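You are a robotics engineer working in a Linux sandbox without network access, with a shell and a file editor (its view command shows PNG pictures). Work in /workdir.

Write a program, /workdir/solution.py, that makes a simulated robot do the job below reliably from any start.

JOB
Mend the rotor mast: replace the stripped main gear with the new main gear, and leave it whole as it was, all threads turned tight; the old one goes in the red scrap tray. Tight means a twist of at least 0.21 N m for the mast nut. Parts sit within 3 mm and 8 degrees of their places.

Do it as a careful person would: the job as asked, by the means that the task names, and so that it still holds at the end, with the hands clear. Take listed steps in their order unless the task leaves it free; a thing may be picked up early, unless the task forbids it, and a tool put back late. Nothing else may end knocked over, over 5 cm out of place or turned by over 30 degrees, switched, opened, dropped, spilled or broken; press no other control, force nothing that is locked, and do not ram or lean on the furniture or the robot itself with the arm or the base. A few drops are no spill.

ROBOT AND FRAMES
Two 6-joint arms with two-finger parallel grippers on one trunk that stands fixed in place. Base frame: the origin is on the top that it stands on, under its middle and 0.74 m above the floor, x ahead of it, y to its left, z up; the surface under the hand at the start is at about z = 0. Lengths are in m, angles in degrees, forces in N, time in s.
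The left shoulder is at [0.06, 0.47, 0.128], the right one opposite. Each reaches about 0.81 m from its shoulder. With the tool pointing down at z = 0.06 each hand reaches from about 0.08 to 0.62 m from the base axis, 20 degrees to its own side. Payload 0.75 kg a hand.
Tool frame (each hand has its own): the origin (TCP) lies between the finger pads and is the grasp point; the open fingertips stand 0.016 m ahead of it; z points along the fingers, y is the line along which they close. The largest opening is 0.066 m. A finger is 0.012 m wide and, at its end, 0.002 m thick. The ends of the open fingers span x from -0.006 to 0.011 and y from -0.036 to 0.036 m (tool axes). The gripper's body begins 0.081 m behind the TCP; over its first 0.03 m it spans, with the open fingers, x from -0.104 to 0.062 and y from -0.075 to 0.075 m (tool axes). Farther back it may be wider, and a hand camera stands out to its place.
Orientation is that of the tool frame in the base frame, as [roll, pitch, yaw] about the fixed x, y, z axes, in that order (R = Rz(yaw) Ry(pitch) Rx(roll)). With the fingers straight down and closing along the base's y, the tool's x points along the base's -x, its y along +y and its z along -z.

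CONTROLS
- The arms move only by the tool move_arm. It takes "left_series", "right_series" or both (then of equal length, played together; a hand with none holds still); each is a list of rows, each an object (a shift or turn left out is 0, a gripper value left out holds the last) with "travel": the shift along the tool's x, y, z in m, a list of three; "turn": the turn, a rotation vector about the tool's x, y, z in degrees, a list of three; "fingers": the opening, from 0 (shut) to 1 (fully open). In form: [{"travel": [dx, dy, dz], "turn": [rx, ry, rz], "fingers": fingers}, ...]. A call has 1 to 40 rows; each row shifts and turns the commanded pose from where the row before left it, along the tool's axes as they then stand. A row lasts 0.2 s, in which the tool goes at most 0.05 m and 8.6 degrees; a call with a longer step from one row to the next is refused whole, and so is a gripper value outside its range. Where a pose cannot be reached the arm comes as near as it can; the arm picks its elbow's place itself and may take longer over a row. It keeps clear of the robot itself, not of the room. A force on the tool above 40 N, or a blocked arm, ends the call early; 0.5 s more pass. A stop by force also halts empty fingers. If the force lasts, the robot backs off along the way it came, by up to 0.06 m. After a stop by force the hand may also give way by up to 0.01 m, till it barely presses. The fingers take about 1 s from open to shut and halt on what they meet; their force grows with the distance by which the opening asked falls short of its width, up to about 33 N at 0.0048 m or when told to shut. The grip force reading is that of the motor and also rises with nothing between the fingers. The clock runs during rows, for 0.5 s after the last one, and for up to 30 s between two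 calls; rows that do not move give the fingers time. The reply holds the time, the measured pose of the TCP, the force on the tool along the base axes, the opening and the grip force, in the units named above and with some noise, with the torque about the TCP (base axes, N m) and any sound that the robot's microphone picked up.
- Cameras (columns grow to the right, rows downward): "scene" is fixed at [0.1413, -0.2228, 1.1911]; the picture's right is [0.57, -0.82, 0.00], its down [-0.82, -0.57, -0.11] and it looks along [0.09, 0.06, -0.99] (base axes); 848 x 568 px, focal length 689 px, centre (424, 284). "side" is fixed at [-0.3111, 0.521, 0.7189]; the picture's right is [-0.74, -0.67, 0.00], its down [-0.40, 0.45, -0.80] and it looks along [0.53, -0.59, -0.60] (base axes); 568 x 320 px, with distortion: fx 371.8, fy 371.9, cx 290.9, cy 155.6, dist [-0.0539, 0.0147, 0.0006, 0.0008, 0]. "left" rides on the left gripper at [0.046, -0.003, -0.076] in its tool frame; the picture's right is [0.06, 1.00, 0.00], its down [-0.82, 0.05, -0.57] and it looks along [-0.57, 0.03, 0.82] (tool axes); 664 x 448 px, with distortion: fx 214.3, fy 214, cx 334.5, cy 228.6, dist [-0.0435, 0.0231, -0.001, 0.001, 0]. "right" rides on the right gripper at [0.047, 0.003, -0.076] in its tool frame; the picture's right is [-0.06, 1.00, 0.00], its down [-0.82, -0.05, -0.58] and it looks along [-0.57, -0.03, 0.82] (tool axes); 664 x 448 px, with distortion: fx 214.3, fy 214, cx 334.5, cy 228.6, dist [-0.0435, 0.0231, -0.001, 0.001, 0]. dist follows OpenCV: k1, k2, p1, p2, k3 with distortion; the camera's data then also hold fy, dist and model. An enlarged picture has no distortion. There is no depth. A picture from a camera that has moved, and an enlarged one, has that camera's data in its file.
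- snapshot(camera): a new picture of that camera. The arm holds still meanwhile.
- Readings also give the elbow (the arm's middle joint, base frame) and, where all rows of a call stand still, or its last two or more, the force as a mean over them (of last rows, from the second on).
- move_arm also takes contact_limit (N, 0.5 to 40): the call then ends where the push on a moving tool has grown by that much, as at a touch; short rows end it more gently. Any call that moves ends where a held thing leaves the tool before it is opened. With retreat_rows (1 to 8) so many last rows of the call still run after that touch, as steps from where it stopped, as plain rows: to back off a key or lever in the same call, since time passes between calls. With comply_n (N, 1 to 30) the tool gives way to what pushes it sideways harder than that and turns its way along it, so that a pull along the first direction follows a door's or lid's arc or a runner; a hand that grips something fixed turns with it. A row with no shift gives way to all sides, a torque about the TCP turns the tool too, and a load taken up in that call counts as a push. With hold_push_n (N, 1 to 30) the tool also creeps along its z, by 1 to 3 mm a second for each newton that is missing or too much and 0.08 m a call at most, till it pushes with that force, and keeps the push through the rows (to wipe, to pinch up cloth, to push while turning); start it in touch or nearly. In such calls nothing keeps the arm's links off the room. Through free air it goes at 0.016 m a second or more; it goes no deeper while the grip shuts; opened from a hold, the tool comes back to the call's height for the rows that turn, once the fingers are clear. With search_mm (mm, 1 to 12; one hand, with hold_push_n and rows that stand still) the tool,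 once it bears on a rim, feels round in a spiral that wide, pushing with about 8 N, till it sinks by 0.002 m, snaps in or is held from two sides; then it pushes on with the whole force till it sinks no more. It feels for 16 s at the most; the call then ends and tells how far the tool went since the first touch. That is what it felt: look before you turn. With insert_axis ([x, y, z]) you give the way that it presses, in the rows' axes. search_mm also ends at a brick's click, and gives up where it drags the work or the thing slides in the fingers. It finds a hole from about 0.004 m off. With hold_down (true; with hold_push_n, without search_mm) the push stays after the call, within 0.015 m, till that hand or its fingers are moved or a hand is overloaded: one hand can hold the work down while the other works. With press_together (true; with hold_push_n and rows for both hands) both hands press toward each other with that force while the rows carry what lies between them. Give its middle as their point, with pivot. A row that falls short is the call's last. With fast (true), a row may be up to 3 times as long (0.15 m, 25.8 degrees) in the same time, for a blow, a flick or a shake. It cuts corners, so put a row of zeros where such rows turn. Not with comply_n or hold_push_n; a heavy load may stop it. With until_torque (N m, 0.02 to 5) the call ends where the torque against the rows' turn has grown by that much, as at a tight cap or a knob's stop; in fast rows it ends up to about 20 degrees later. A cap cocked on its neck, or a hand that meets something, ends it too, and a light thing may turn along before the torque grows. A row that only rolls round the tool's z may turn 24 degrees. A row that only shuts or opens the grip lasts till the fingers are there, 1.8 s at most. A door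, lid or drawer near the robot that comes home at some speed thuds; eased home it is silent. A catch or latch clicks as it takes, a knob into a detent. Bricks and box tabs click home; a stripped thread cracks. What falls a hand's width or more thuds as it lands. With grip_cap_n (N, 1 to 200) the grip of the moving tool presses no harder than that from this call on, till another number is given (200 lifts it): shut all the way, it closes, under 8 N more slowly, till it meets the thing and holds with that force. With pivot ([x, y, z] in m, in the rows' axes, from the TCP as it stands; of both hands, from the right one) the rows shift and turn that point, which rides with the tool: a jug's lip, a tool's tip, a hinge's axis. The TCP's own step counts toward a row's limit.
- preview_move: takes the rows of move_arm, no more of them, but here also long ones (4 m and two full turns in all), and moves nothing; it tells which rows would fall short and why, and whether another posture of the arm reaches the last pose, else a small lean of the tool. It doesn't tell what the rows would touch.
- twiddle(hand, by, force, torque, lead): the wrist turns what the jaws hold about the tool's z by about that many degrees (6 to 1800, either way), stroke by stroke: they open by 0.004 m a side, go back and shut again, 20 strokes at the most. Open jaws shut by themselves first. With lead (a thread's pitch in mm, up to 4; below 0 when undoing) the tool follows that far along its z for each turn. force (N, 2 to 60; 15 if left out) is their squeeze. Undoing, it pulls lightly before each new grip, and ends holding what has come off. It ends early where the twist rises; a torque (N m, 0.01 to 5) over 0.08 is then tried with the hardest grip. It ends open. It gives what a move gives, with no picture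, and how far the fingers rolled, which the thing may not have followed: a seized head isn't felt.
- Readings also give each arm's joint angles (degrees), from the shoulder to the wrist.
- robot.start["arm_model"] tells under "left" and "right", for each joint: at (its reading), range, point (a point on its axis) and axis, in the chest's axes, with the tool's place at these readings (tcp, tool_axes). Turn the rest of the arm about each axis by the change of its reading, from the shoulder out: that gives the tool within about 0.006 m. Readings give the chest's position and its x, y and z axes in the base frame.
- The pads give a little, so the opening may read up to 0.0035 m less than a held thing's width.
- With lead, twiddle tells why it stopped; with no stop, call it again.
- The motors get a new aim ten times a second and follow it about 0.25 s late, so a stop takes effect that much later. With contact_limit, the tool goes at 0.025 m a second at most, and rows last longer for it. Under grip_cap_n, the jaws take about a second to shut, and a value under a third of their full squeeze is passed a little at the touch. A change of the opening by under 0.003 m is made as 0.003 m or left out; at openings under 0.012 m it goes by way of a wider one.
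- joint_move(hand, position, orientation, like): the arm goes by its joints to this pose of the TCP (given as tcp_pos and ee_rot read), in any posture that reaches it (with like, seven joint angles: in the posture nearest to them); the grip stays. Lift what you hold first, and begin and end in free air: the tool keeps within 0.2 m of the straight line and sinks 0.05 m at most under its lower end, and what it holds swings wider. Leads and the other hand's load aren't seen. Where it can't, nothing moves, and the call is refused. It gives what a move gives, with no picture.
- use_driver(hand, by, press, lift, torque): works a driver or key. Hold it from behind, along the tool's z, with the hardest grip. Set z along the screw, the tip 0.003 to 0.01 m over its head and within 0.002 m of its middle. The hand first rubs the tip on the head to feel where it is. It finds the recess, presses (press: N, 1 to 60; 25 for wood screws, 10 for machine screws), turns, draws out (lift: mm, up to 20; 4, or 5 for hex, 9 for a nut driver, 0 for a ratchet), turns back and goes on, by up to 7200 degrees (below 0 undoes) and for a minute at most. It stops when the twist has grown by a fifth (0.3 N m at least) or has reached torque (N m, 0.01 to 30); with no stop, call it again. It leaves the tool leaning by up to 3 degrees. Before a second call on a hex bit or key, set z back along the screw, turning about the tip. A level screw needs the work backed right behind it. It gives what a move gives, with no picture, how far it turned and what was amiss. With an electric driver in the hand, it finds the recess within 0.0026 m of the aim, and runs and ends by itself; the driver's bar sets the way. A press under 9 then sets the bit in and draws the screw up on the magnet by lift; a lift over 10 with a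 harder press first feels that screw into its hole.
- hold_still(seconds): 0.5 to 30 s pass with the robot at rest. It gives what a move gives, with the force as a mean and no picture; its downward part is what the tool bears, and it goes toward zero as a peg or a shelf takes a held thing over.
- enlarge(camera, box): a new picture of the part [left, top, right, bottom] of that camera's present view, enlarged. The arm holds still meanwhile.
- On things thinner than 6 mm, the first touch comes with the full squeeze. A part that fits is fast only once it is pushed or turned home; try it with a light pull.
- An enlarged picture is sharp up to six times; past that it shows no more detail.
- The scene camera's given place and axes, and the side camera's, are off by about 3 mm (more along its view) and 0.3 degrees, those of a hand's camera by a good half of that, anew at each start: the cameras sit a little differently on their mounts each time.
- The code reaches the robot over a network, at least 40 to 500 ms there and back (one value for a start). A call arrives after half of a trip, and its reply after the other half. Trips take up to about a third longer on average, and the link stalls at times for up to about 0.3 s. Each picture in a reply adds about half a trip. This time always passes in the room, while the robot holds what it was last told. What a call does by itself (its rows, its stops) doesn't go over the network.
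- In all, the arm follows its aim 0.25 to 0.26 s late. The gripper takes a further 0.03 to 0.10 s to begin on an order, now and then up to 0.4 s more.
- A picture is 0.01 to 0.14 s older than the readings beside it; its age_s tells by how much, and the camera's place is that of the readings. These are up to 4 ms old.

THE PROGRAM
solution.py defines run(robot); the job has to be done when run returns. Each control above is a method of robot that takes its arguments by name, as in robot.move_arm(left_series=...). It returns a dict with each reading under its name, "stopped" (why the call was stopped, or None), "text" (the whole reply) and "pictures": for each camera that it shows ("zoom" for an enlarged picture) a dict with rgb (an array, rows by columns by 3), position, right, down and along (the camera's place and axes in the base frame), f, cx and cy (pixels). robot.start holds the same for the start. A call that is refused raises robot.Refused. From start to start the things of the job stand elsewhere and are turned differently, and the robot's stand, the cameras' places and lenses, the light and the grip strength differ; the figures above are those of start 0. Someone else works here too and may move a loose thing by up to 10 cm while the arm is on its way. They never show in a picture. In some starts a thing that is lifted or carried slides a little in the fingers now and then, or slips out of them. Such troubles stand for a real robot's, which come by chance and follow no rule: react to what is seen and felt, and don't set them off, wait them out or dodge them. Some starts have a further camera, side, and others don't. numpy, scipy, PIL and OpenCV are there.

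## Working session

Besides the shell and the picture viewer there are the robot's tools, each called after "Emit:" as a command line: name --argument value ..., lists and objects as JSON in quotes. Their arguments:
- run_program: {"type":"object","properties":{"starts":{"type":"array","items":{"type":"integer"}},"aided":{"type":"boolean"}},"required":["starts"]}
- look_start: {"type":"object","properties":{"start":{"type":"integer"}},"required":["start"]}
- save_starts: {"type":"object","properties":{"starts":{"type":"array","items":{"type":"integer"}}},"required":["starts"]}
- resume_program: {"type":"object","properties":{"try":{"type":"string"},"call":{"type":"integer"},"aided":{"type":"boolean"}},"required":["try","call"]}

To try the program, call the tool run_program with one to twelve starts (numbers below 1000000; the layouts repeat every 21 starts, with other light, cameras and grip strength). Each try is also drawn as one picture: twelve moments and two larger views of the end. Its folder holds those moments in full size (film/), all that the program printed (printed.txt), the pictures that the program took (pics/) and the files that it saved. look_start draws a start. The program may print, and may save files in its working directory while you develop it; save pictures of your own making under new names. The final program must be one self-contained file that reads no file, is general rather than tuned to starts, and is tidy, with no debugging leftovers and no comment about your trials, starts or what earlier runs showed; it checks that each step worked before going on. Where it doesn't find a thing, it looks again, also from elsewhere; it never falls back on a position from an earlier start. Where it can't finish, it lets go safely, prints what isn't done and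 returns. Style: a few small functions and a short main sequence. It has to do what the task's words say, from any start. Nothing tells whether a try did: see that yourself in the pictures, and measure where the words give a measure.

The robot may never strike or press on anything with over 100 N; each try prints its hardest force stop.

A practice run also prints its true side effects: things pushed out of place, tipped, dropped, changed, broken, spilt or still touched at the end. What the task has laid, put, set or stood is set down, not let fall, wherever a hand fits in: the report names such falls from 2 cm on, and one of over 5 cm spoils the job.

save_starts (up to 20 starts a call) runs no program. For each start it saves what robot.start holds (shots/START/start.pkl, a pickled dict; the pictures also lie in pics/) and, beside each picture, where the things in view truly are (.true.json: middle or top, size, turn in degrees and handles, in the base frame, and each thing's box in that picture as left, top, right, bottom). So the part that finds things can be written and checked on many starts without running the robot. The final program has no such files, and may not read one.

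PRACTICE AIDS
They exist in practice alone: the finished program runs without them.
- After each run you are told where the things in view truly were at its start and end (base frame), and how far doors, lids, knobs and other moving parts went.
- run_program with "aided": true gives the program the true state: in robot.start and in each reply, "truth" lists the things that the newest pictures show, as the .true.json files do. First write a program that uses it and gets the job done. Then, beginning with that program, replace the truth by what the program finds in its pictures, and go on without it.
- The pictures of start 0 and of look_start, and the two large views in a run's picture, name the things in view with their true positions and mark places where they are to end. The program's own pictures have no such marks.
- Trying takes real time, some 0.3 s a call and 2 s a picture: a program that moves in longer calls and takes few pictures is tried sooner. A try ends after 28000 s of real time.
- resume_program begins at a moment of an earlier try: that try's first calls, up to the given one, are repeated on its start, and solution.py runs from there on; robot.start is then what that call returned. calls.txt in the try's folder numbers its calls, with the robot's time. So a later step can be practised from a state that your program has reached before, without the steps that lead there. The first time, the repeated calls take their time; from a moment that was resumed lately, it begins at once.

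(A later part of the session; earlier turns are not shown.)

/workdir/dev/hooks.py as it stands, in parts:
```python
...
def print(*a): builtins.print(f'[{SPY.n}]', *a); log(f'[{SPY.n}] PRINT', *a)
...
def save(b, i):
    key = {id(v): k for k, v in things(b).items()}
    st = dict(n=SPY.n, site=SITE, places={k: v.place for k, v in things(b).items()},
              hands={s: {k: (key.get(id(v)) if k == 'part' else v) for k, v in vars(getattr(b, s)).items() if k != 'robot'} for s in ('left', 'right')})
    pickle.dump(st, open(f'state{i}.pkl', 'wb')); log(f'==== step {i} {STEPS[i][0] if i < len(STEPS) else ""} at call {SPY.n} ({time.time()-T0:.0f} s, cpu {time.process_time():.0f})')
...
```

```bash
cd /workdir/dev; cat hooks.py; cat vis.py; ls /workdir /workdir/runs | head -80
```

```text
# ---- dev hooks
import pickle, os, time, traceback, builtins
np.set_printoptions(precision=4, suppress=True, linewidth=220)
NAMES = {'stripped gear': 'stripped main gear', 'new gear': 'main gear'}
HALF = {'mast nut': .007, 'rotor head': .0145, 'swashplate': .018, 'bearing block': .014, 'stripped gear': .014, 'new gear': .014, 'scrap tray': .0125}
LOG = open('log.txt', 'w', buffering=1); REC = open('rec.pk', 'wb')
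def log(*a): builtins.print(*a, file=LOG)
def print(*a): builtins.print(f'[{SPY.n}]', *a); log(f'[{SPY.n}] PRINT', *a)
class Spy:
    def __init__(s, robot): s.r = robot; s.n = 0; s.truth = {}; s.start = robot.start; s.Refused = robot.Refused; s.last = robot.start if 'left_tcp_pos' in robot.start else None; s.k = 0
    def __getattr__(s, name):
        def call(**k):
            t = time.time(); r = getattr(s.r, name)(**k); s.n += 1
            a = TIMES.setdefault(name, [0, 0.0, 0]); a[0] += 1; a[1] += time.time() - t; a[2] += len(k.get('left_series', k.get('right_series', [])))
            if 'left_tcp_pos' in r: s.last = r
            if r.get('truth') is not None:
                tr = r['truth']; tr = tr['things'] if isinstance(tr, dict) else tr
                held = [NAMES.get(h.part.name, h.part.name) for h in (BENCH.left, BENCH.right) if h.part]
                for t in tr:
                    o = s.truth.get(t['name'])
                    if o and 'centre' in t and t['name'] not in held and not o['held'] and norm(np.subtract(o['centre'], t['centre'])) > .004:
                        log(f"[{s.n}] MOVED {t['name']} {o['centre']} (call {o['n']}) -> {t['centre']} yaw {o.get('yaw')}->{t.get('yaw')} tilt {t.get('tilt')}")
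                    s.truth[t['name']] = dict(t, n=s.n, held=t['name'] in held)
            odd = [l for l in r['text'].split('\n') if name in ('move_arm', 'hold_still') and not l.startswith(('t:', 'left_', 'right_', 'chest', 'stopped')) and 'joints allow' not in l and l.strip()]
            if r.get('stopped') or odd: log(f'[{s.n}] !!', str(r.get('stopped'))[:90], ' | '.join(odd)[:200], [(h.side, (h.tool()[:3, 3] * 1000).round(), r[h.side + '_tcp_pos'], r[h.side + '_width']) for h in (BENCH.left, BENCH.right) if h.side + '_series' in k])
            return r
        return call
SPY = BENCH = None; TIMES = {}
def D(A): return 'None' if A is None else f"{(A[:3,3]*1000).round(1)} y{yaw_of(A):.1f} l{lean_of(A):.1f}"
def vs_truth(name, A):
    t = SPY.truth.get(NAMES.get(name, name))
    if not t or t['n'] < SPY.n - 2 or A is None: return ''
    B = pose(*SITE) if SITE else BENCH.right.board
    c = carry(B @ A, np.array([-.004 * (name == 'swashplate'), 0, HALF[name]]))
    return f" |est-true {((c - t['centre'])*1000).round(1)} ty{t['yaw']+90:.1f} tt{t['tilt']}"
def record(kind, views, **k):
    pics = [(dict(v.lens, rgb=cv2.imencode('.png', v.lens['rgb'])[1]), cv2.imencode('.png', v.clear.astype(np.uint8))[1]) for v in views]
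    pickle.dump(dict(kind=kind, n=SPY.n, pics=pics, site=SITE, truth={a: b for a, b in SPY.truth.items() if b['n'] >= SPY.n - 2}, places={a: b.place for a, b in things(BENCH).items()}, **k), REC); REC.flush()
SITE = None
LASTFIT = []
_fit, _search, _colour = fit, search, View.colour
def fit(views, shape, seen, doubt, screens=(), starts=6):
    r = _fit(views, shape, seen, doubt, screens, starts); LASTFIT[:] = [r[2], r[0], -1]
    SPY.k += 1
    if PICS:
        from PIL import Image
        view, frame = views[-1], seen(r[0]); im = view.lens['rgb'].copy()
        X = carry(frame, shape.edges(inv(frame)[:3, 3])[:, 0])
        for u in view.project(X[view.shows(X, screens)]): cv2.circle(im, tuple(int(x) for x in np.round(u * 16)), 12, (255, 0, 255), -1, cv2.LINE_AA, 4)
        Image.fromarray(im).save(f'f{SPY.n:04d}_{SPY.k}.jpg', quality=88)
    return r
def search(*a, **k):
    r = _search(*a, **k); search.score = r[1]; return r
def colour(*a):
    r = _colour(*a); LASTFIT[2] = r; return r
View.colour = colour
def wrapm(cls, name, after):
    f = getattr(cls, name)
    def g(self, *a, **k):
        n0 = SPY.n; t0 = self.tool()
        r = f(self, *a, **k)
        after(self, r, n0, t0, *a, **k); return r
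    setattr(cls, name, g)
def F(h): return SPY.last[h.side + '_wrist_force'] if SPY.last else ''
def E(e): return f"{(e[:3]*1000).round(1)} {np.degrees(e[3:]).round(1)}"
wrapm(Hand, 'locate', lambda h, r, n0, t0, *a: log(f'[{SPY.n}] look {r} s{LASTFIT[0]:.2f} shift {E(gap(t0, h.tool()))} at {(h.tool()[:3,3]*1000).round()}'))
wrapm(Hand, 'check_hold', lambda h, r, n0, t0, *a: log(f'[{SPY.n}] hold {r} {h.part.name} s{LASTFIT[0]:.2f} w{h.width} d {E(LASTFIT[1])} part {D(h.tool() @ h.hold)}' + vs_truth(h.part.name, h.tool() @ h.hold)))
wrapm(Hand, 'calibrate', lambda h, r, n0, t0: log(f'[{SPY.n}] calibrate s{LASTFIT[0]:.2f} {E(LASTFIT[1])} eye {(h.eye[:3,3]*1000).round(1)}'))
wrapm(Hand, 'lower', lambda h, r, n0, t0, p: log(f'[{SPY.n}] lower x{SPY.n-n0} {r*1000:.1f} part {D(h.tool() @ h.hold)} F{F(h)}'))
wrapm(Arm, 'move', lambda h, r, n0, t0, g, *a, **k: VERBOSE and log(f'[{SPY.n}]   move x{SPY.n-n0} to {(g[:3,3]*1000).round()} err {E(gap(g, h.tool()))}'))
wrapm(Arm, 'glide', lambda h, r, n0, t0, g, *a, **k: VERBOSE > 1 and log(f'[{SPY.n}]     glide to {(g[:3,3]*1000).round()} err {E(gap(g, h.tool()))} F{F(h)}'))
wrapm(Arm, 'roll', lambda h, r, n0, t0, *a, **k: log(f'[{SPY.n}] roll {a[0]:.0f} {r} q6 {h.wrist():.1f} tw {h.twist:.2f} at {(h.tool()[:3,3]*1000).round(1)} w{h.width} F{F(h)}'))
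_spot = spot
def spot(views, camera, thing, around, radius, *a, **k):
    if RECORD: record('spot', views, camera=camera, thing=thing.name, around=around, radius=radius)
    r = _spot(views, camera, thing, around, radius, *a, **k)
    log(f'[{SPY.n}] spot {thing.name} {r} r{radius} c{search.score:.2f} s{LASTFIT[0]:.2f} t{LASTFIT[2]:.2f} {D(thing.place)}' + vs_truth(thing.name, thing.place)); return r
def things(b): return {k: v for k, v in vars(b).items() if isinstance(v, Thing)}
def save(b, i):
    key = {id(v): k for k, v in things(b).items()}
    st = dict(n=SPY.n, site=SITE, places={k: v.place for k, v in things(b).items()},
              hands={s: {k: (key.get(id(v)) if k == 'part' else v) for k, v in vars(getattr(b, s)).items() if k != 'robot'} for s in ('left', 'right')})
    pickle.dump(st, open(f'state{i}.pkl', 'wb')); log(f'==== step {i} {STEPS[i][0] if i < len(STEPS) else ""} at call {SPY.n} ({time.time()-T0:.0f} s, cpu {time.process_time():.0f})')
def run(robot):
    global SPY, BENCH, SITE, T0
    T0 = time.time(); SPY = Spy(robot); first = 0
    if RESUME:
        st = pickle.load(open(f'/workdir/runs/{RESUME[0]}/state{RESUME[1]}.pkl', 'rb')); first = RESUME[1]
        SPY.start = dict(pickle.load(open(f'/workdir/runs/{RESUME[0]}/start.pk', 'rb'))); SPY.n = st['n']; SITE = st['site']
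    pickle.dump(dict(SPY.start), open('start.pk', 'wb'))
    b = BENCH = Bench(SPY)
    if RESUME:
        for k, v in st['places'].items(): getattr(b, k).place = v
        for s, v in st['hands'].items():
            h = getattr(b, s); vars(h).update(v); h.part = h.part and getattr(b, h.part)
    elif 'truth' in robot.start:
        tr = robot.start['truth']; tr = tr['things'] if isinstance(tr, dict) else tr
        SITE = [t['centre'][:2] for t in tr if t['name'] == 'mast stand'][0]
    try:
        for i, (name, step) in enumerate(STEPS):
            if first <= i < LAST:
                save(b, i)
                if not persist(b, step): print('NOT DONE', name); return
        save(b, min(LAST, len(STEPS)))
        extra(b)
    except Exception as e: traceback.print_exc(file=LOG); print('FAILED', repr(e))
def extra(b): pass
RESUME, LAST, VERBOSE, PICS, RECORD = None, 99, 1, True, True
import pickle, json, time
from PIL import Image
import numpy as np
np.set_printoptions(precision=4,suppress=True,linewidth=200)
exec(open('/workdir/dev/p1.py').read()+open('/workdir/dev/p2.py').read())
def overlay(view,items,im=None,sc=1,screens=()):
    if im is None: im=cv2.resize(view.lens['rgb'],None,fx=sc,fy=sc,interpolation=cv2.INTER_CUBIC)
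    for k,(shape,frame) in enumerate(items):
        E=shape.edges(inv(frame)[:3,3]); X=carry(frame,E[:,0]); X=X[view.shows(X,screens)]
        for u in view.project(X): cv2.circle(im,tuple(int(x) for x in np.round(((u+.5)*sc-.5)*16)),14,[(255,0,255),(0,255,0),(0,255,255),(255,128,0)][k%4],-1,cv2.LINE_AA,4)
    return im
def mont(ims,n,out='/workdir/dev/b.png'):
    w=max(i.shape[1] for i in ims);h=max(i.shape[0] for i in ims)
    W=Image.new('RGB',(w*n,h*((len(ims)+n-1)//n)))
    for k,i in enumerate(ims): W.paste(Image.fromarray(np.ascontiguousarray(i)),(w*(k%n),h*(k//n)))
    W.save(out)
/workdir:
dev
pics
runs
shots
solution.py
start0

/workdir/runs:
002_start0
003_start0
004_start1
005_start1
006_start1
006_start4
007_start1
008_start1
009_start1
010_start1
011_start1
012_start1
013_start1
014_start1
015_start1
016_start1
017_start1
018_start1
019_start1
019_start4
019_start9
020_start1
020_start4
020_start9
021_start0
021_start1
021_start15
021_start4
021_start7
021_start9
022_start0
022_start10
022_start11
022_start15
022_start17
022_start19
022_start2
022_start3
022_start5
022_start6
022_start8
022_start9
```

```bash
cd /workdir/runs; for s in 022_start15 022_start3; do echo "=== $s"; awk '/==== step 7/,/==== step 8/' $s/log.txt | grep -v "   move" | cut -c1-210; done
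```

```text
=== 022_start15
==== step 7 fit the new gear at call 226 (633 s, cpu 43)
[229] look True s0.86 shift [-1.  -2.2  1.5] [-1.   2.4  1.9] at [ 48. 297. 222.]
[232] look True s0.86 shift [-0.3  0.1  0.4] [0.  0.1 0. ] at [ -1. 120. 222.]
[236] look True s0.96 shift [ 0.2 -0.2  0.1] [-0. -0.  0.] at [ 51. 208. 142.]
[236] spot new gear True r0.12 c0.55 s0.70 t1.00 [ 51.  207.6  10.3] y77.4 l1.0 |est-true [ 0.1 -0.2  0.3] ty258.0 tt0
[240] look True s0.82 shift [-0.1 -0.2 -0.1] [-0.  0. -0.] at [ 54. 208.  71.]
[240] spot new gear True r0.01 c0.44 s0.71 t1.00 [ 50.8 207.8  10.3] y78.7 l0.5 |est-true [-0.3 -0.3  0.3] ty258.0 tt0
[249] look True s0.77 shift [0.5 0.2 0.1] [ 0.1 -0.  -0.1] at [ 70. 198.  89.]
[250] hold True new gear s0.65 w0.0306 d [-0.1  0.1  0.4] [ 0.3 -0.9  1. ] part [ 70.2 201.   58. ] y-0.9 l1.0 |est-true [-0.6  0.1 -0. ] ty179.0 tt1
[252] lower x1 -0.3 part [ 71.6 199.    9.7] y-0.1 l0.5 F[-0.9, 2.4, 17.7]
[260] look True s0.83 shift [0.2 0.7 0.3] [-0.   0.1  0. ] at [ -2.  -0. 222.]
[262] look True s0.82 shift [-0.3  0.4 -0.3] [ 0.  0. -0.] at [ -0.  -0. 142.]
[267] look True s0.96 shift [-0.1 -0.3  0.1] [-0.1 -0.   0. ] at [ 71. 198. 141.]
[267] spot new gear True r0.12 c0.55 s0.73 t1.00 [ 71.4 199.5  10.5] y0.8 l0.9 |est-true [0.2 0.7 0.5] ty180.0 tt0
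[271] look True s0.93 shift [ 0.2  0.6 -0.3] [ 0.1 -0.1  0. ] at [ 70. 203.  71.]
[271] spot new gear True r0.01 c0.52 s0.70 t1.00 [ 71.3 199.3  10.2] y-1.5 l0.1 |est-true [0.3 0.2 0.2] ty180.0 tt0
[280] look True s0.59 shift [-0.4 -0.4  0.1] [-0.1  0.  -0. ] at [ -3.   3. 229.]
[281] hold True new gear s0.54 w0.031 d [ 2.6  0.2 -2.3] [-0.5  0.  -0.3] part [ -3.1   3.9 198.5] y0.6 l0.6 |est-true [-1.2  1.8  1.5] ty182.0 tt0
[290] lower x6 12.0 part [-1.   0.6 58. ] y-0.2 l0.4 F[-5.5, 10.2, 13.7]
[295] look True s0.91 shift [ 0.   0.1 -0.1] [ 0. -0. -0.] at [  1.  -1. 230.]
[296] hold True new gear s0.52 w0.0306 d [ 0.7 -0.3 -0.6] [-0.5  2.3 -2.2] part [  0.1   0.3 199.6] y1.9 l2.6 |est-true [-1.5  1.7  1.6] ty184.0 tt2
[302] lower x3 83.9 part [ -1.   -0.5 129.9] y0.1 l1.1 F[-3.8, 8.3, 8.2]
[306] look True s0.96 shift [-0.3 -0.1  0. ] [-0.  0. -0.] at [ -1.   1. 233.]
[307] hold True new gear s0.53 w0.0302 d [ 0.8 -0.3 -0.8] [-0.1  2.7 -1.6] part [ -1.8   2.5 202.3] y4.0 l2.6 |est-true [-1.4  2.   1.3] ty187.0 tt3
[311] lower x2 110.6 part [  0.   -2.1 156.6] y2.6 l1.5 F[-3.0, 3.9, 11.0]
[314] look True s0.85 shift [ 0.  -0.1  0.1] [-0. -0. -0.] at [ -0.   0. 231.]
[315] hold True new gear s0.48 w0.0302 d [ 1.8 -0.1 -2.9] [-0.   7.4 -0.7] part [ -0.9   3.5 202. ] y-1.6 l7.3 |est-true [-1.3  1.8  1.9] ty182.0 tt10
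[321] lower x2 119.0 part [  0.7  -2.6 165.1] y-2.4 l2.2 F[-2.8, 5.7, 15.9]
[322] PRINT the new gear does not go down the mast
[326] look True s0.65 shift [ 0.4 -0.3 -0. ] [ 0. -0.  0.] at [ 97. 149.  90.]
[327] hold True new gear s0.52 w0.0302 d [ 2.3  0.5 -2.5] [0.2 9.  1.9] part [ 96.9 152.1  60.9] y-3.6 l9.0 |est-true [-0.7  1.   0.7] ty182.0 tt9
[329] lower x1 0.6 part [101.8 147.5  10.6] y-2.1 l1.1 F[-3.1, 4.3, 10.4]
[340] look True s0.85 shift [-0.8  0.5  0.1] [0. 0. 0.] at [ 49. 300. 219.]
[343] look True s0.85 shift [-0.5  0.1 -0.2] [ 0.1 -0.   0. ] at [  0. 119. 219.]
[347] look True s0.97 shift [ 0.1 -0.   0.5] [ 0.  -0.   0.1] at [103. 147. 140.]
[347] spot new gear True r0.12 c0.54 s0.71 t1.00 [102.5 147.5  10.8] y4.2 l1.1 |est-true [-0.8  0.6  0.8] ty184.0 tt0
[350] look True s0.87 shift [-0.1 -0.4  0.3] [-0.1  0.   0.1] at [103. 146.  74.]
[350] spot new gear True r0.01 c0.49 s0.72 t1.00 [102.3 147.   10.8] y5.0 l0.3 |est-true [-0.7  0.1  0.8] ty184.0 tt0
[360] look True s0.99 shift [ 0.1  0.  -0.2] [ 0. -0. -0.] at [ 71. 196.  91.]
[361] hold True new gear s0.69 w0.0313 d [-0.3  0.3  0. ] [-0.1  0.2 -0.6] part [ 70.1 199.   60. ] y0.7 l0.2 |est-true [-0.9 -0.1  0. ] ty180.0 tt0
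[363] lower x1 0.3 part [ 71.  198.3  10.3] y-0.2 l0.3 F[-0.4, 1.9, 18.7]
[371] look True s0.81 shift [-0.   1.  -0.2] [ 0.1 -0.   0. ] at [ -2.   1. 221.]
[373] look True s0.78 shift [ 0.2  0.2 -0.3] [ 0. -0.  0.] at [  3.  -0. 141.]
[378] look True s0.97 shift [-0.2 -0.4  0.1] [-0.1  0.   0. ] at [ 71. 198. 140.]
[378] spot new gear True r0.12 c0.53 s0.71 t1.00 [ 71.2 199.7  10.3] y-0.8 l0.6 |est-true [-0.8  0.8  0.3] ty179.0 tt0
[382] look True s0.95 shift [0.4 0.4 0.1] [ 0.1 -0.1 -0. ] at [ 68. 201.  74.]
[382] spot new gear True r0.01 c0.50 s0.70 t1.00 [ 71.  199.   10.2] y-3.2 l0.2 |est-true [-1.   0.   0.2] ty179.0 tt0
[391] look True s0.72 shift [-0.5  0.3 -0.7] [ 0.1  0.2 -0. ] at [ -2.   3. 229.]
[392] hold True new gear s0.51 w0.0306 d [ 0.8  0.  -0.7] [-0.4 -0.6 -1.2] part [ -1.7   2.1 197.6] y1.3 l0.2 |est-true [-0.6  1.1  0.6] ty185.0 tt1
[402] lower x7 4.3 part [-0.  -1.1 50.3] y-1.2 l1.2 F[1.9, -1.8, 3.2]
[407] look True s0.70 shift [ 0.2  0.2 -0. ] [ 0. -0. -0.] at [ -1.   3. 229.]
[408] hold True new gear s0.50 w0.031 d [ 0.5  0.  -0.5] [-0.3  1.  -0.7] part [ -0.6   2.8 198.7] y0.7 l1.3 |est-true [-0.5  1.5  0.7] ty182.0 tt2
[420] lower x7 -0.0 part [ 0.2 -0.3 46. ] y-0.5 l0.5 F[-4.3, 10.3, 16.0]
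[424] look True s0.41 shift [-0.3  0.4 -0.5] [ 0.1 -0.1 -0.1] at [ -0.   1. 108.]
[424] spot new gear True r0.006 c0.46 s0.71 t1.00 [ 0.1  0.3 45.5] y-1.0 l0.1 |est-true [-0.9  1.3 -0.5] ty181.0 tt0
==== step 8 refit the block at call 427 (1154 s, cpu 71)
=== 022_start3
==== step 7 fit the new gear at call 203 (593 s, cpu 41)
[206] look True s0.76 shift [-4.4 -4.2  3.2] [-1.8 -0.9 -5.6] at [ 44. 296. 220.]
[209] look True s0.81 shift [ 0.4 -1.  -1.2] [-0.1 -0.   0.1] at [  1. 120. 223.]
[212] look True s0.97 shift [-0.8  0.5  0. ] [ 0.1  0.  -0.1] at [ 59. 288. 139.]
[212] spot new gear True r0.12 c0.61 s0.60 t1.00 [ 61.3 287.7  12.4] y37.4 l1.7 |est-true [0.6 0.9 2.4] ty38.0 tt0
[216] look True s0.98 shift [ 0.2 -0.3 -0.3] [-0. -0. -0.] at [ 65. 286.  75.]
[216] spot new gear True r0.01 c0.47 s0.66 t1.00 [ 61.2 286.8  11.1] y37.7 l0.2 |est-true [ 0.2 -0.1  1.1] ty38.0 tt0
[222] look True s0.95 shift [ 0.2  0.1 -0.1] [ 0.  -0.1  0. ] at [ 70. 198.  92.]
[223] hold True new gear s0.63 w0.0304 d [ 0.3  0.5 -0.4] [-0.1 -0.3 -0.6] part [ 69.7 201.1  61.1] y0.6 l0.5 |est-true [-0.4  0.2  0.1] ty0.0 tt0
[225] lower x1 0.4 part [ 70.4 200.8  10.5] y-0.1 l0.2 F[-2.9, 3.9, 17.0]
[233] look True s0.80 shift [0.6 0.7 0.1] [ 0.1 -0.1  0.1] at [  0.   1. 222.]
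[235] look True s0.77 shift [ 0.1  0.1 -0.7] [ 0.  -0.1 -0.1] at [  1.   2. 141.]
[240] look True s0.97 shift [-0.8 -0.2  0.6] [-0.1  0.1  0.1] at [ 70. 199. 140.]
[240] spot new gear True r0.12 c0.52 s0.58 t1.00 [ 70.6 202.1  11.2] y-1.5 l1.8 |est-true [0.7 0.6 1.2] ty-1.0 tt0
[244] look True s0.87 shift [ 0.4  0.5 -0.3] [ 0.1 -0.1  0. ] at [ 69. 206.  72.]
[244] spot new gear True r0.01 c0.54 s0.59 t1.00 [ 70.6 201.   10.4] y1.3 l0.5 |est-true [ 0.7 -0.9  0.4] ty-1.0 tt0
[253] look True s0.66 shift [-0.3 -0.3 -0. ] [-0.  0. -0.] at [ -1.   2. 232.]
[254] hold True new gear s0.53 w0.0308 d [ 1.4  0.5 -1.5] [-0.2 -0.1  0.4] part [ -0.6   2.  201.4] y-0.1 l0.7 |est-true [-0.7  1.9  2.4] ty-2.0 tt1
[259] lower x2 110.4 part [ -0.2  -1.4 156.4] y-0.3 l1.2 F[-2.3, 4.5, 14.9]
[262] look True s0.89 shift [ 0.1 -0.1 -0. ] [-0. -0.  0.] at [ -0.   1. 229.]
[263] hold True new gear s0.44 w0.0304 d [ 2.3 -0.2 -2.1] [-0.5 10.5 -1.6] part [ -0.8   3.8 198.8] y1.6 l10.7 |est-true [-0.9  1.3  1.6] ty2.0 tt9
[266] lower x2 119.7 part [  1.3  -1.7 165.9] y0.3 l2.5 F[-1.3, 8.0, 18.3]
[269] look True s0.83 shift [-0.5  0.1 -0.5] [ 0.1 -0.  -0. ] at [ -2.   3. 229.]
[270] hold True new gear s0.50 w0.0304 d [ 1.2 -0.2 -1.8] [-0.   2.4 -1.2] part [ -1.3   2.7 199.7] y3.5 l2.7 |est-true [-1.   2.1  1.7] ty4.0 tt4
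[273] lower x2 120.2 part [  0.8  -2.2 166.4] y2.5 l2.6 F[-3.0, 8.4, 17.9]
[276] look True s0.88 shift [0.3 0.2 0.2] [ 0.  -0.1  0. ] at [ -0.   3. 228.]
[277] hold True new gear s0.49 w0.0304 d [ 0.4 -0.3 -0.6] [ 0.3  2.7 -0.1] part [  0.4   1.8 198.9] y-2.4 l3.0 |est-true [-1.4  2.1  1.8] ty-1.0 tt5
[281] lower x2 118.5 part [ -0.1  -2.2 164.6] y-2.5 l2.1 F[-1.3, 8.9, 14.9]
[282] PRINT the new gear does not go down the mast
[286] look True s0.63 shift [-0.   1.5 -1.8] [0.1 0.4 0.4] at [ 98. 153.  86.]
[287] hold True new gear s0.47 w0.0304 d [ 1.8  0.5 -2. ] [-0.2  7.8  0.9] part [ 98.3 152.9  57.2] y-2.2 l7.9 |est-true [-2.2  3.  -1. ] ty0.0 tt7
[289] lower x1 -0.7 part [101.  148.2   9.4] y-2.3 l0.9 F[-0.6, 1.5, 6.1]
[300] look True s0.76 shift [-0.5 -0.9  1.6] [-0.4 -0.  -0.4] at [ 50. 298. 220.]
[303] look True s0.81 shift [-0.1 -0.2  0.3] [ 0.  -0.1  0.1] at [ -0. 122. 224.]
[306] look True s0.95 shift [ 0.5 -0.   0.6] [ 0.  -0.1 -0. ] at [102. 147. 141.]
[306] spot new gear True r0.12 c0.55 s0.59 t1.00 [102.7 146.1  12. ] y0.5 l1.6 |est-true [0.1 1.3 2. ] ty0.0 tt0
[309] look True s0.84 shift [-0.  -0.7 -0.2] [-0.1 -0.  -0. ] at [105. 143.  73.]
[309] spot new gear True r0.01 c0.47 s0.63 t1.00 [102.5 144.9  10.8] y0.2 l0.9 |est-true [-0.7  0.   0.8] ty0.0 tt0
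[321] look True s0.99 shift [0.2 0.1 0.1] [ 0.  -0.1 -0. ] at [ 70. 199.  89.]
[322] hold True new gear s0.67 w0.0312 d [-0.3  0.3 -0.7] [ 0.6  0.5 -1.4] part [ 69.  201.9  58.8] y1.6 l1.1 |est-true [-0.8  0.8 -0.3] ty0.0 tt1
[324] lower x1 0.9 part [ 70.6 199.9  10.9] y-0.0 l0.3 F[-1.0, 2.0, 17.5]
[332] look True s0.77 shift [ 0.4  1.2 -0.6] [ 0.2 -0.1  0.1] at [ -2.   2. 224.]
[334] look True s0.78 shift [ 0.2 -0.1 -0.9] [ 0.  -0.1 -0. ] at [ -0.   0. 141.]
[339] look True s0.95 shift [-0.9 -0.4  1.1] [-0.2  0.2  0.1] at [ 71. 198. 142.]
[339] spot new gear True r0.12 c0.53 s0.55 t1.00 [ 71.  201.2  11.1] y-1.4 l1.6 |est-true [-0.   1.6  1.1] ty-1.0 tt0
[343] look True s0.85 shift [ 0.2  0.1 -0.6] [ 0.  -0.1 -0. ] at [ 70. 206.  73.]
[343] spot new gear True r0.01 c0.54 s0.61 t1.00 [ 70.5 200.5  10.5] y1.4 l0.4 |est-true [-0.4  0.6  0.5] ty-1.0 tt0
[352] look True s0.68 shift [ 0.5  0.8 -0.3] [ 0.1 -0.   0. ] at [  0.   5. 230.]
[353] hold True new gear s0.50 w0.0308 d [ 0.2  0.5 -1.1] [-0.4 -0.3 -0.1] part [  1.6   4.  199.3] y0.2 l0.6 |est-true [-0.5  0.9  0.3] ty-2.0 tt1
[363] lower x7 1.0 part [-0.  -0.3 47. ] y0.1 l0.2 F[-3.5, 9.3, 14.3]
[367] look True s0.40 shift [-0.3 -0.  -0.1] [-0.  -0.1 -0.1] at [  1.   0. 109.]
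[367] spot new gear True r0.006 c0.45 s0.65 t1.00 [ 0.1 -0.1 46.2] y-2.4 l0.1 |est-true [-0.9  1.   0.2] ty-1.0 tt0
==== step 8 refit the block at call 370 (988 s, cpu 70)
```

```bash
cd /workdir/runs; ls 022_start15 | tr '\n' ' ' | cut -c1-3000; echo; ls 022_start15/pics | head -20; cd 022_start15; python - <<'E'
from PIL import Image
import glob
fs=[glob.glob('f0281_*.jpg')[0],glob.glob('f0392_*.jpg')[0],glob.glob('../022_start3/f0254_*.jpg')[0],glob.glob('../022_start3/f0353_*.jpg')[0]]
ims=[Image.open(f) for f in fs]; print([i.size for i in ims])
w,h=ims[0].size
W=Image.new('RGB',(2*w,2*h))
for k,i in enumerate(ims): W.paste(i,(w*(k%2),h*(k//2)))
W.save('/workdir/dev/b.png')
E
```

```text
calls.txt f0004_1.jpg f0008_2.jpg f0009_3.jpg f0010_4.jpg f0010_5.jpg f0012_6.jpg f0014_7.jpg f0018_8.jpg f0019_9.jpg f0026_10.jpg f0027_11.jpg f0033_12.jpg f0034_13.jpg f0040_14.jpg f0041_15.jpg f0047_16.jpg f0048_17.jpg f0056_18.jpg f0057_19.jpg f0063_20.jpg f0064_21.jpg f0073_22.jpg f0074_23.jpg f0077_24.jpg f0078_25.jpg f0085_26.jpg f0086_27.jpg f0097_28.jpg f0097_29.jpg f0101_30.jpg f0101_31.jpg f0109_32.jpg f0110_33.jpg f0122_34.jpg f0123_35.jpg f0127_36.jpg f0128_37.jpg f0136_38.jpg f0137_39.jpg f0147_40.jpg f0148_41.jpg f0152_42.jpg f0153_43.jpg f0167_44.jpg f0168_45.jpg f0173_46.jpg f0174_47.jpg f0183_48.jpg f0184_49.jpg f0195_50.jpg f0195_51.jpg f0199_52.jpg f0199_53.jpg f0203_54.jpg f0203_55.jpg f0212_56.jpg f0213_57.jpg f0221_58.jpg f0221_59.jpg f0223_60.jpg f0223_61.jpg f0229_62.jpg f0232_63.jpg f0236_64.jpg f0236_65.jpg f0240_66.jpg f0240_67.jpg f0249_68.jpg f0250_69.jpg f0260_70.jpg f0262_71.jpg f0267_72.jpg f0267_73.jpg f0271_74.jpg f0271_75.jpg f0280_76.jpg f0281_77.jpg f0295_78.jpg f0296_79.jpg f0306_80.jpg f0307_81.jpg f0314_82.jpg f0315_83.jpg f0326_84.jpg f0327_85.jpg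 f0340_86.jpg f0343_87.jpg f0347_88.jpg f0347_89.jpg f0350_90.jpg f0350_91.jpg f0360_92.jpg f0361_93.jpg f0371_94.jpg f0373_95.jpg f0378_96.jpg f0378_97.jpg f0382_98.jpg f0382_99.jpg f0391_100.jpg f0392_101.jpg f0407_102.jpg f0408_103.jpg f0424_104.jpg f0424_105.jpg f0430_106.jpg f0430_107.jpg f0436_108.jpg f0437_109.jpg f0446_110.jpg f0447_111.jpg f0459_112.jpg f0460_113.jpg f0465_114.jpg f0465_115.jpg f0471_116.jpg f0472_117.jpg f0482_118.jpg f0483_119.jpg f0495_120.jpg f0496_121.jpg f0500_122.jpg f0500_123.jpg f0506_124.jpg f0506_125.jpg f0517_126.jpg f0518_127.jpg f0527_128.jpg f0527_129.jpg f0531_130.jpg f0531_131.jpg f0535_132.jpg f0536_133.jpg f0548_134.jpg f0549_135.jpg f0557_136.jpg f0558_137.jpg f0565_138.jpg f0566_139.jpg f0573_140.jpg f0574_141.jpg f0581_142.jpg f0582_143.jpg f0589_144.jpg f0590_145.jpg f0598_146.jpg f0599_147.jpg f0613_148.jpg f0614_149.jpg f0615_150.jpg f0615_151.jpg film film.png log.txt pics printed.txt rec.pk solution.py start.pk state0.pkl state1.pkl state10.pkl state11.pkl state12.pkl state13.pkl state2.pkl state3.pkl state4.pkl state5.pkl state6.pkl state7.pkl state8.pkl state9.pkl 

000_left.json
000_left.png
000_right.json
000_right.png
000_scene.json
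000_scene.png
000_side.json
000_side.png
003_left.json
003_left.png
004_zoom.json
004_zoom.png
008_right.json
008_right.png
009_zoom.json
009_zoom.png
010_scene.json
010_scene.png
011_scene.json
011_scene.png
[(664, 447), (664, 447), (664, 447), (664, 447)]
```

View /workdir/dev/b.png

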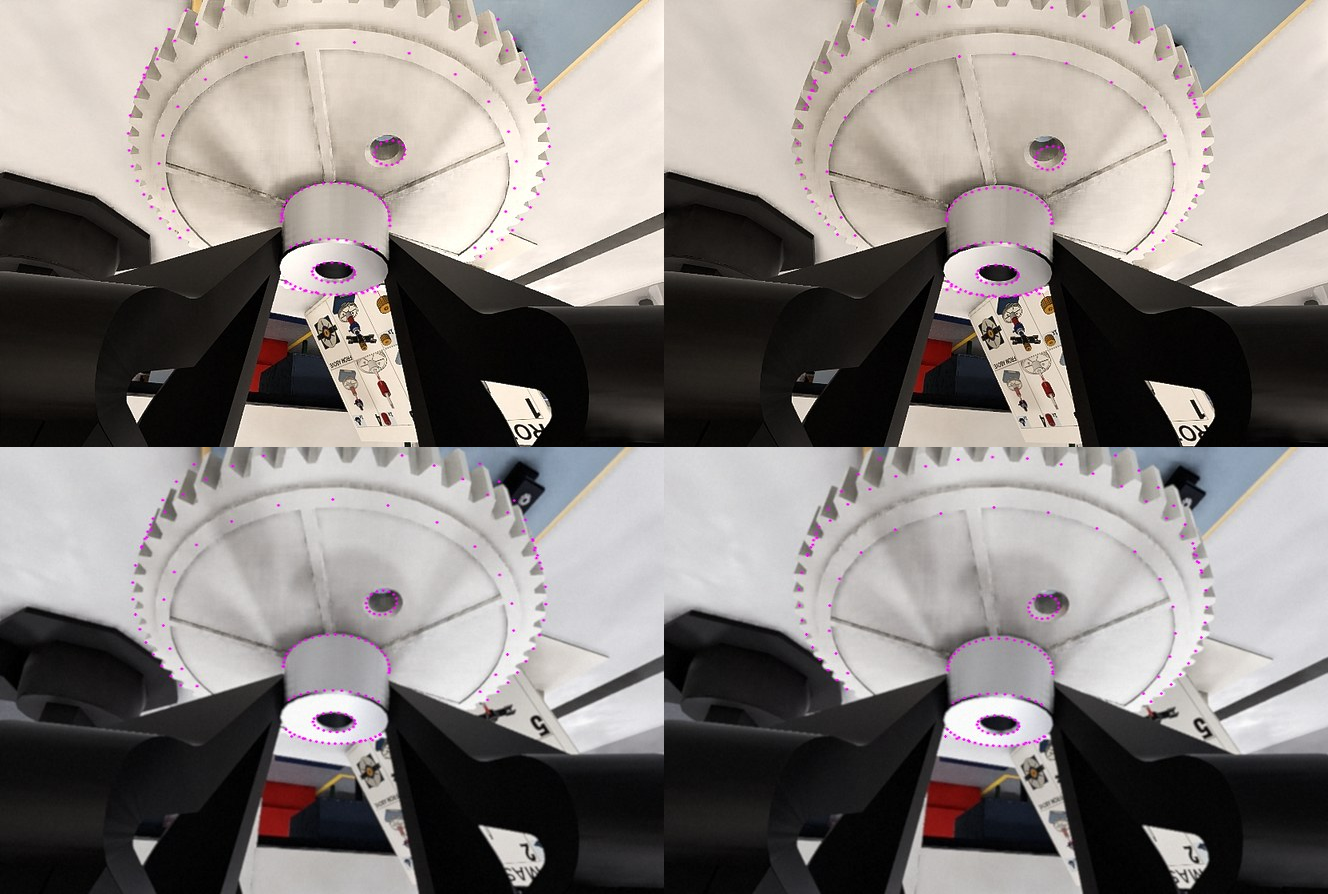

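```bash
cd /workdir/runs/022_start15; grep -n "snapshot\|enlarge" calls.txt | awk 'NR>=55 && NR<=75' | cut -c1-150; ls pics | grep png | tr '\n' ' ' | cut -c1-1500; cat ../../dev/g1.py | head -60
```

```text
223:223 346.9 s snapshot
229:229 363.9 s snapshot
232:232 369.2 s snapshot
236:236 374.4 s snapshot
240:240 382.9 s snapshot
249:249 397.9 s snapshot
250:250 398.2 s enlarge
260:260 414.5 s snapshot
262:262 416.7 s snapshot
267:267 425.4 s snapshot
271:271 433.3 s snapshot
280:280 449.4 s snapshot
281:281 449.5 s enlarge
295:295 471.1 s snapshot
296:296 471.3 s enlarge
306:306 486.2 s snapshot
307:307 486.4 s enlarge
314:314 496.7 s snapshot
315:315 496.9 s enlarge
326:326 513.9 s snapshot
327:327 514.3 s enlarge
000_left.png 000_right.png 000_scene.png 000_side.png 003_left.png 004_zoom.png 008_right.png 009_zoom.png 010_scene.png 011_scene.png 014_right.png 016_right.png 021_right.png 022_zoom.png 031_right.png 032_zoom.png 040_right.png 041_zoom.png 049_right.png 050_zoom.png 058_right.png 059_zoom.png 069_right.png 070_zoom.png 078_right.png 079_zoom.png 091_right.png 092_zoom.png 095_right.png 096_zoom.png 105_right.png 106_zoom.png 119_right.png 123_right.png 133_right.png 134_zoom.png 147_right.png 148_zoom.png 153_right.png 154_zoom.png 163_right.png 164_zoom.png 176_right.png 177_zoom.png 181_right.png 182_zoom.png 198_right.png 199_zoom.png 204_right.png 205_zoom.png 215_right.png 216_zoom.png 229_right.png 233_right.png 237_right.png 247_right.png 248_zoom.png 257_right.png 259_right.png 266_left.png 269_left.png 274_left.png 278_left.png 288_left.png 289_zoom.png 300_left.png 302_left.png 307_left.png 311_left.png 321_left.png 322_zoom.png 337_left.png 338_zoom.png 349_left.png 350_zoom.png 357_left.png 358_zoom.png 370_left.png 371_zoom.png 384_left.png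 387_left.png 392_left.png 395_left.png 405_left.png 406_zoom.png 417_left.png 419_left.png 424_left.png 428_left.png 438_left.png 439_zoom.png 455_left.png 456_zoom.png 472_left.png 479_right.png 485_right.png 486_zoom.png 495_right.png 496_zoom.png 509_right.png 510_zoom.png 515_right.png 521_right.png 522_zoom.png 533_right.png 534_zoom.png 546_right.png 547_zoom.png 551_right.png 558_right.png 569_right.png 570_zoom.png
from vis import *
import json,glob,re
from PIL import Image
def loadp(f):
    d=json.load(open(f.replace('.png','.json'))); d['rgb']=np.array(Image.open(f).convert('RGB')); return d
if __name__=='__main__':
  out=[]
  for s,yaw in((1,38),(4,-72),(9,-56),(15,78),(7,-1)):
    R=f'../runs/021_start{s}'; st=pickle.load(open(R+'/state7.pkl','rb')); h=st['hands']['left']; g=st['places']['new_gear']
    fs=sorted(glob.glob(R+'/pics/*_left.png'))[3:6]
    for f in fs:
        p=loadp(f); v=View(p,[carry(inv(h['eye']),o) for o in finger_outlines(.051)])
        cam=inv(h['board'])@camera_of(p)
        ch,_,sup=fit([v],BOARD+STAND,lambda c:inv(shifted(cam,c)),spread(.006,2.5),starts=40)
        cam=shifted(cam,ch); out.append((s,p,h['eye'],cam,g,yaw)); print(s,f[-12:],round(sup,2),cam[:3,3].round(3))
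  pickle.dump(out,open('g1.pkl','wb'))
```

```bash
cd /workdir/runs/022_start15; python - <<'E'
from PIL import Image
a=Image.open('pics/289_zoom.png').resize((1328,894),Image.LANCZOS)
a.save('/workdir/dev/a.png')
b=Image.open('pics/311_left.png').resize((1328,896),Image.LANCZOS); b.save('/workdir/dev/b.png')
E
```

```text
(no output)
```

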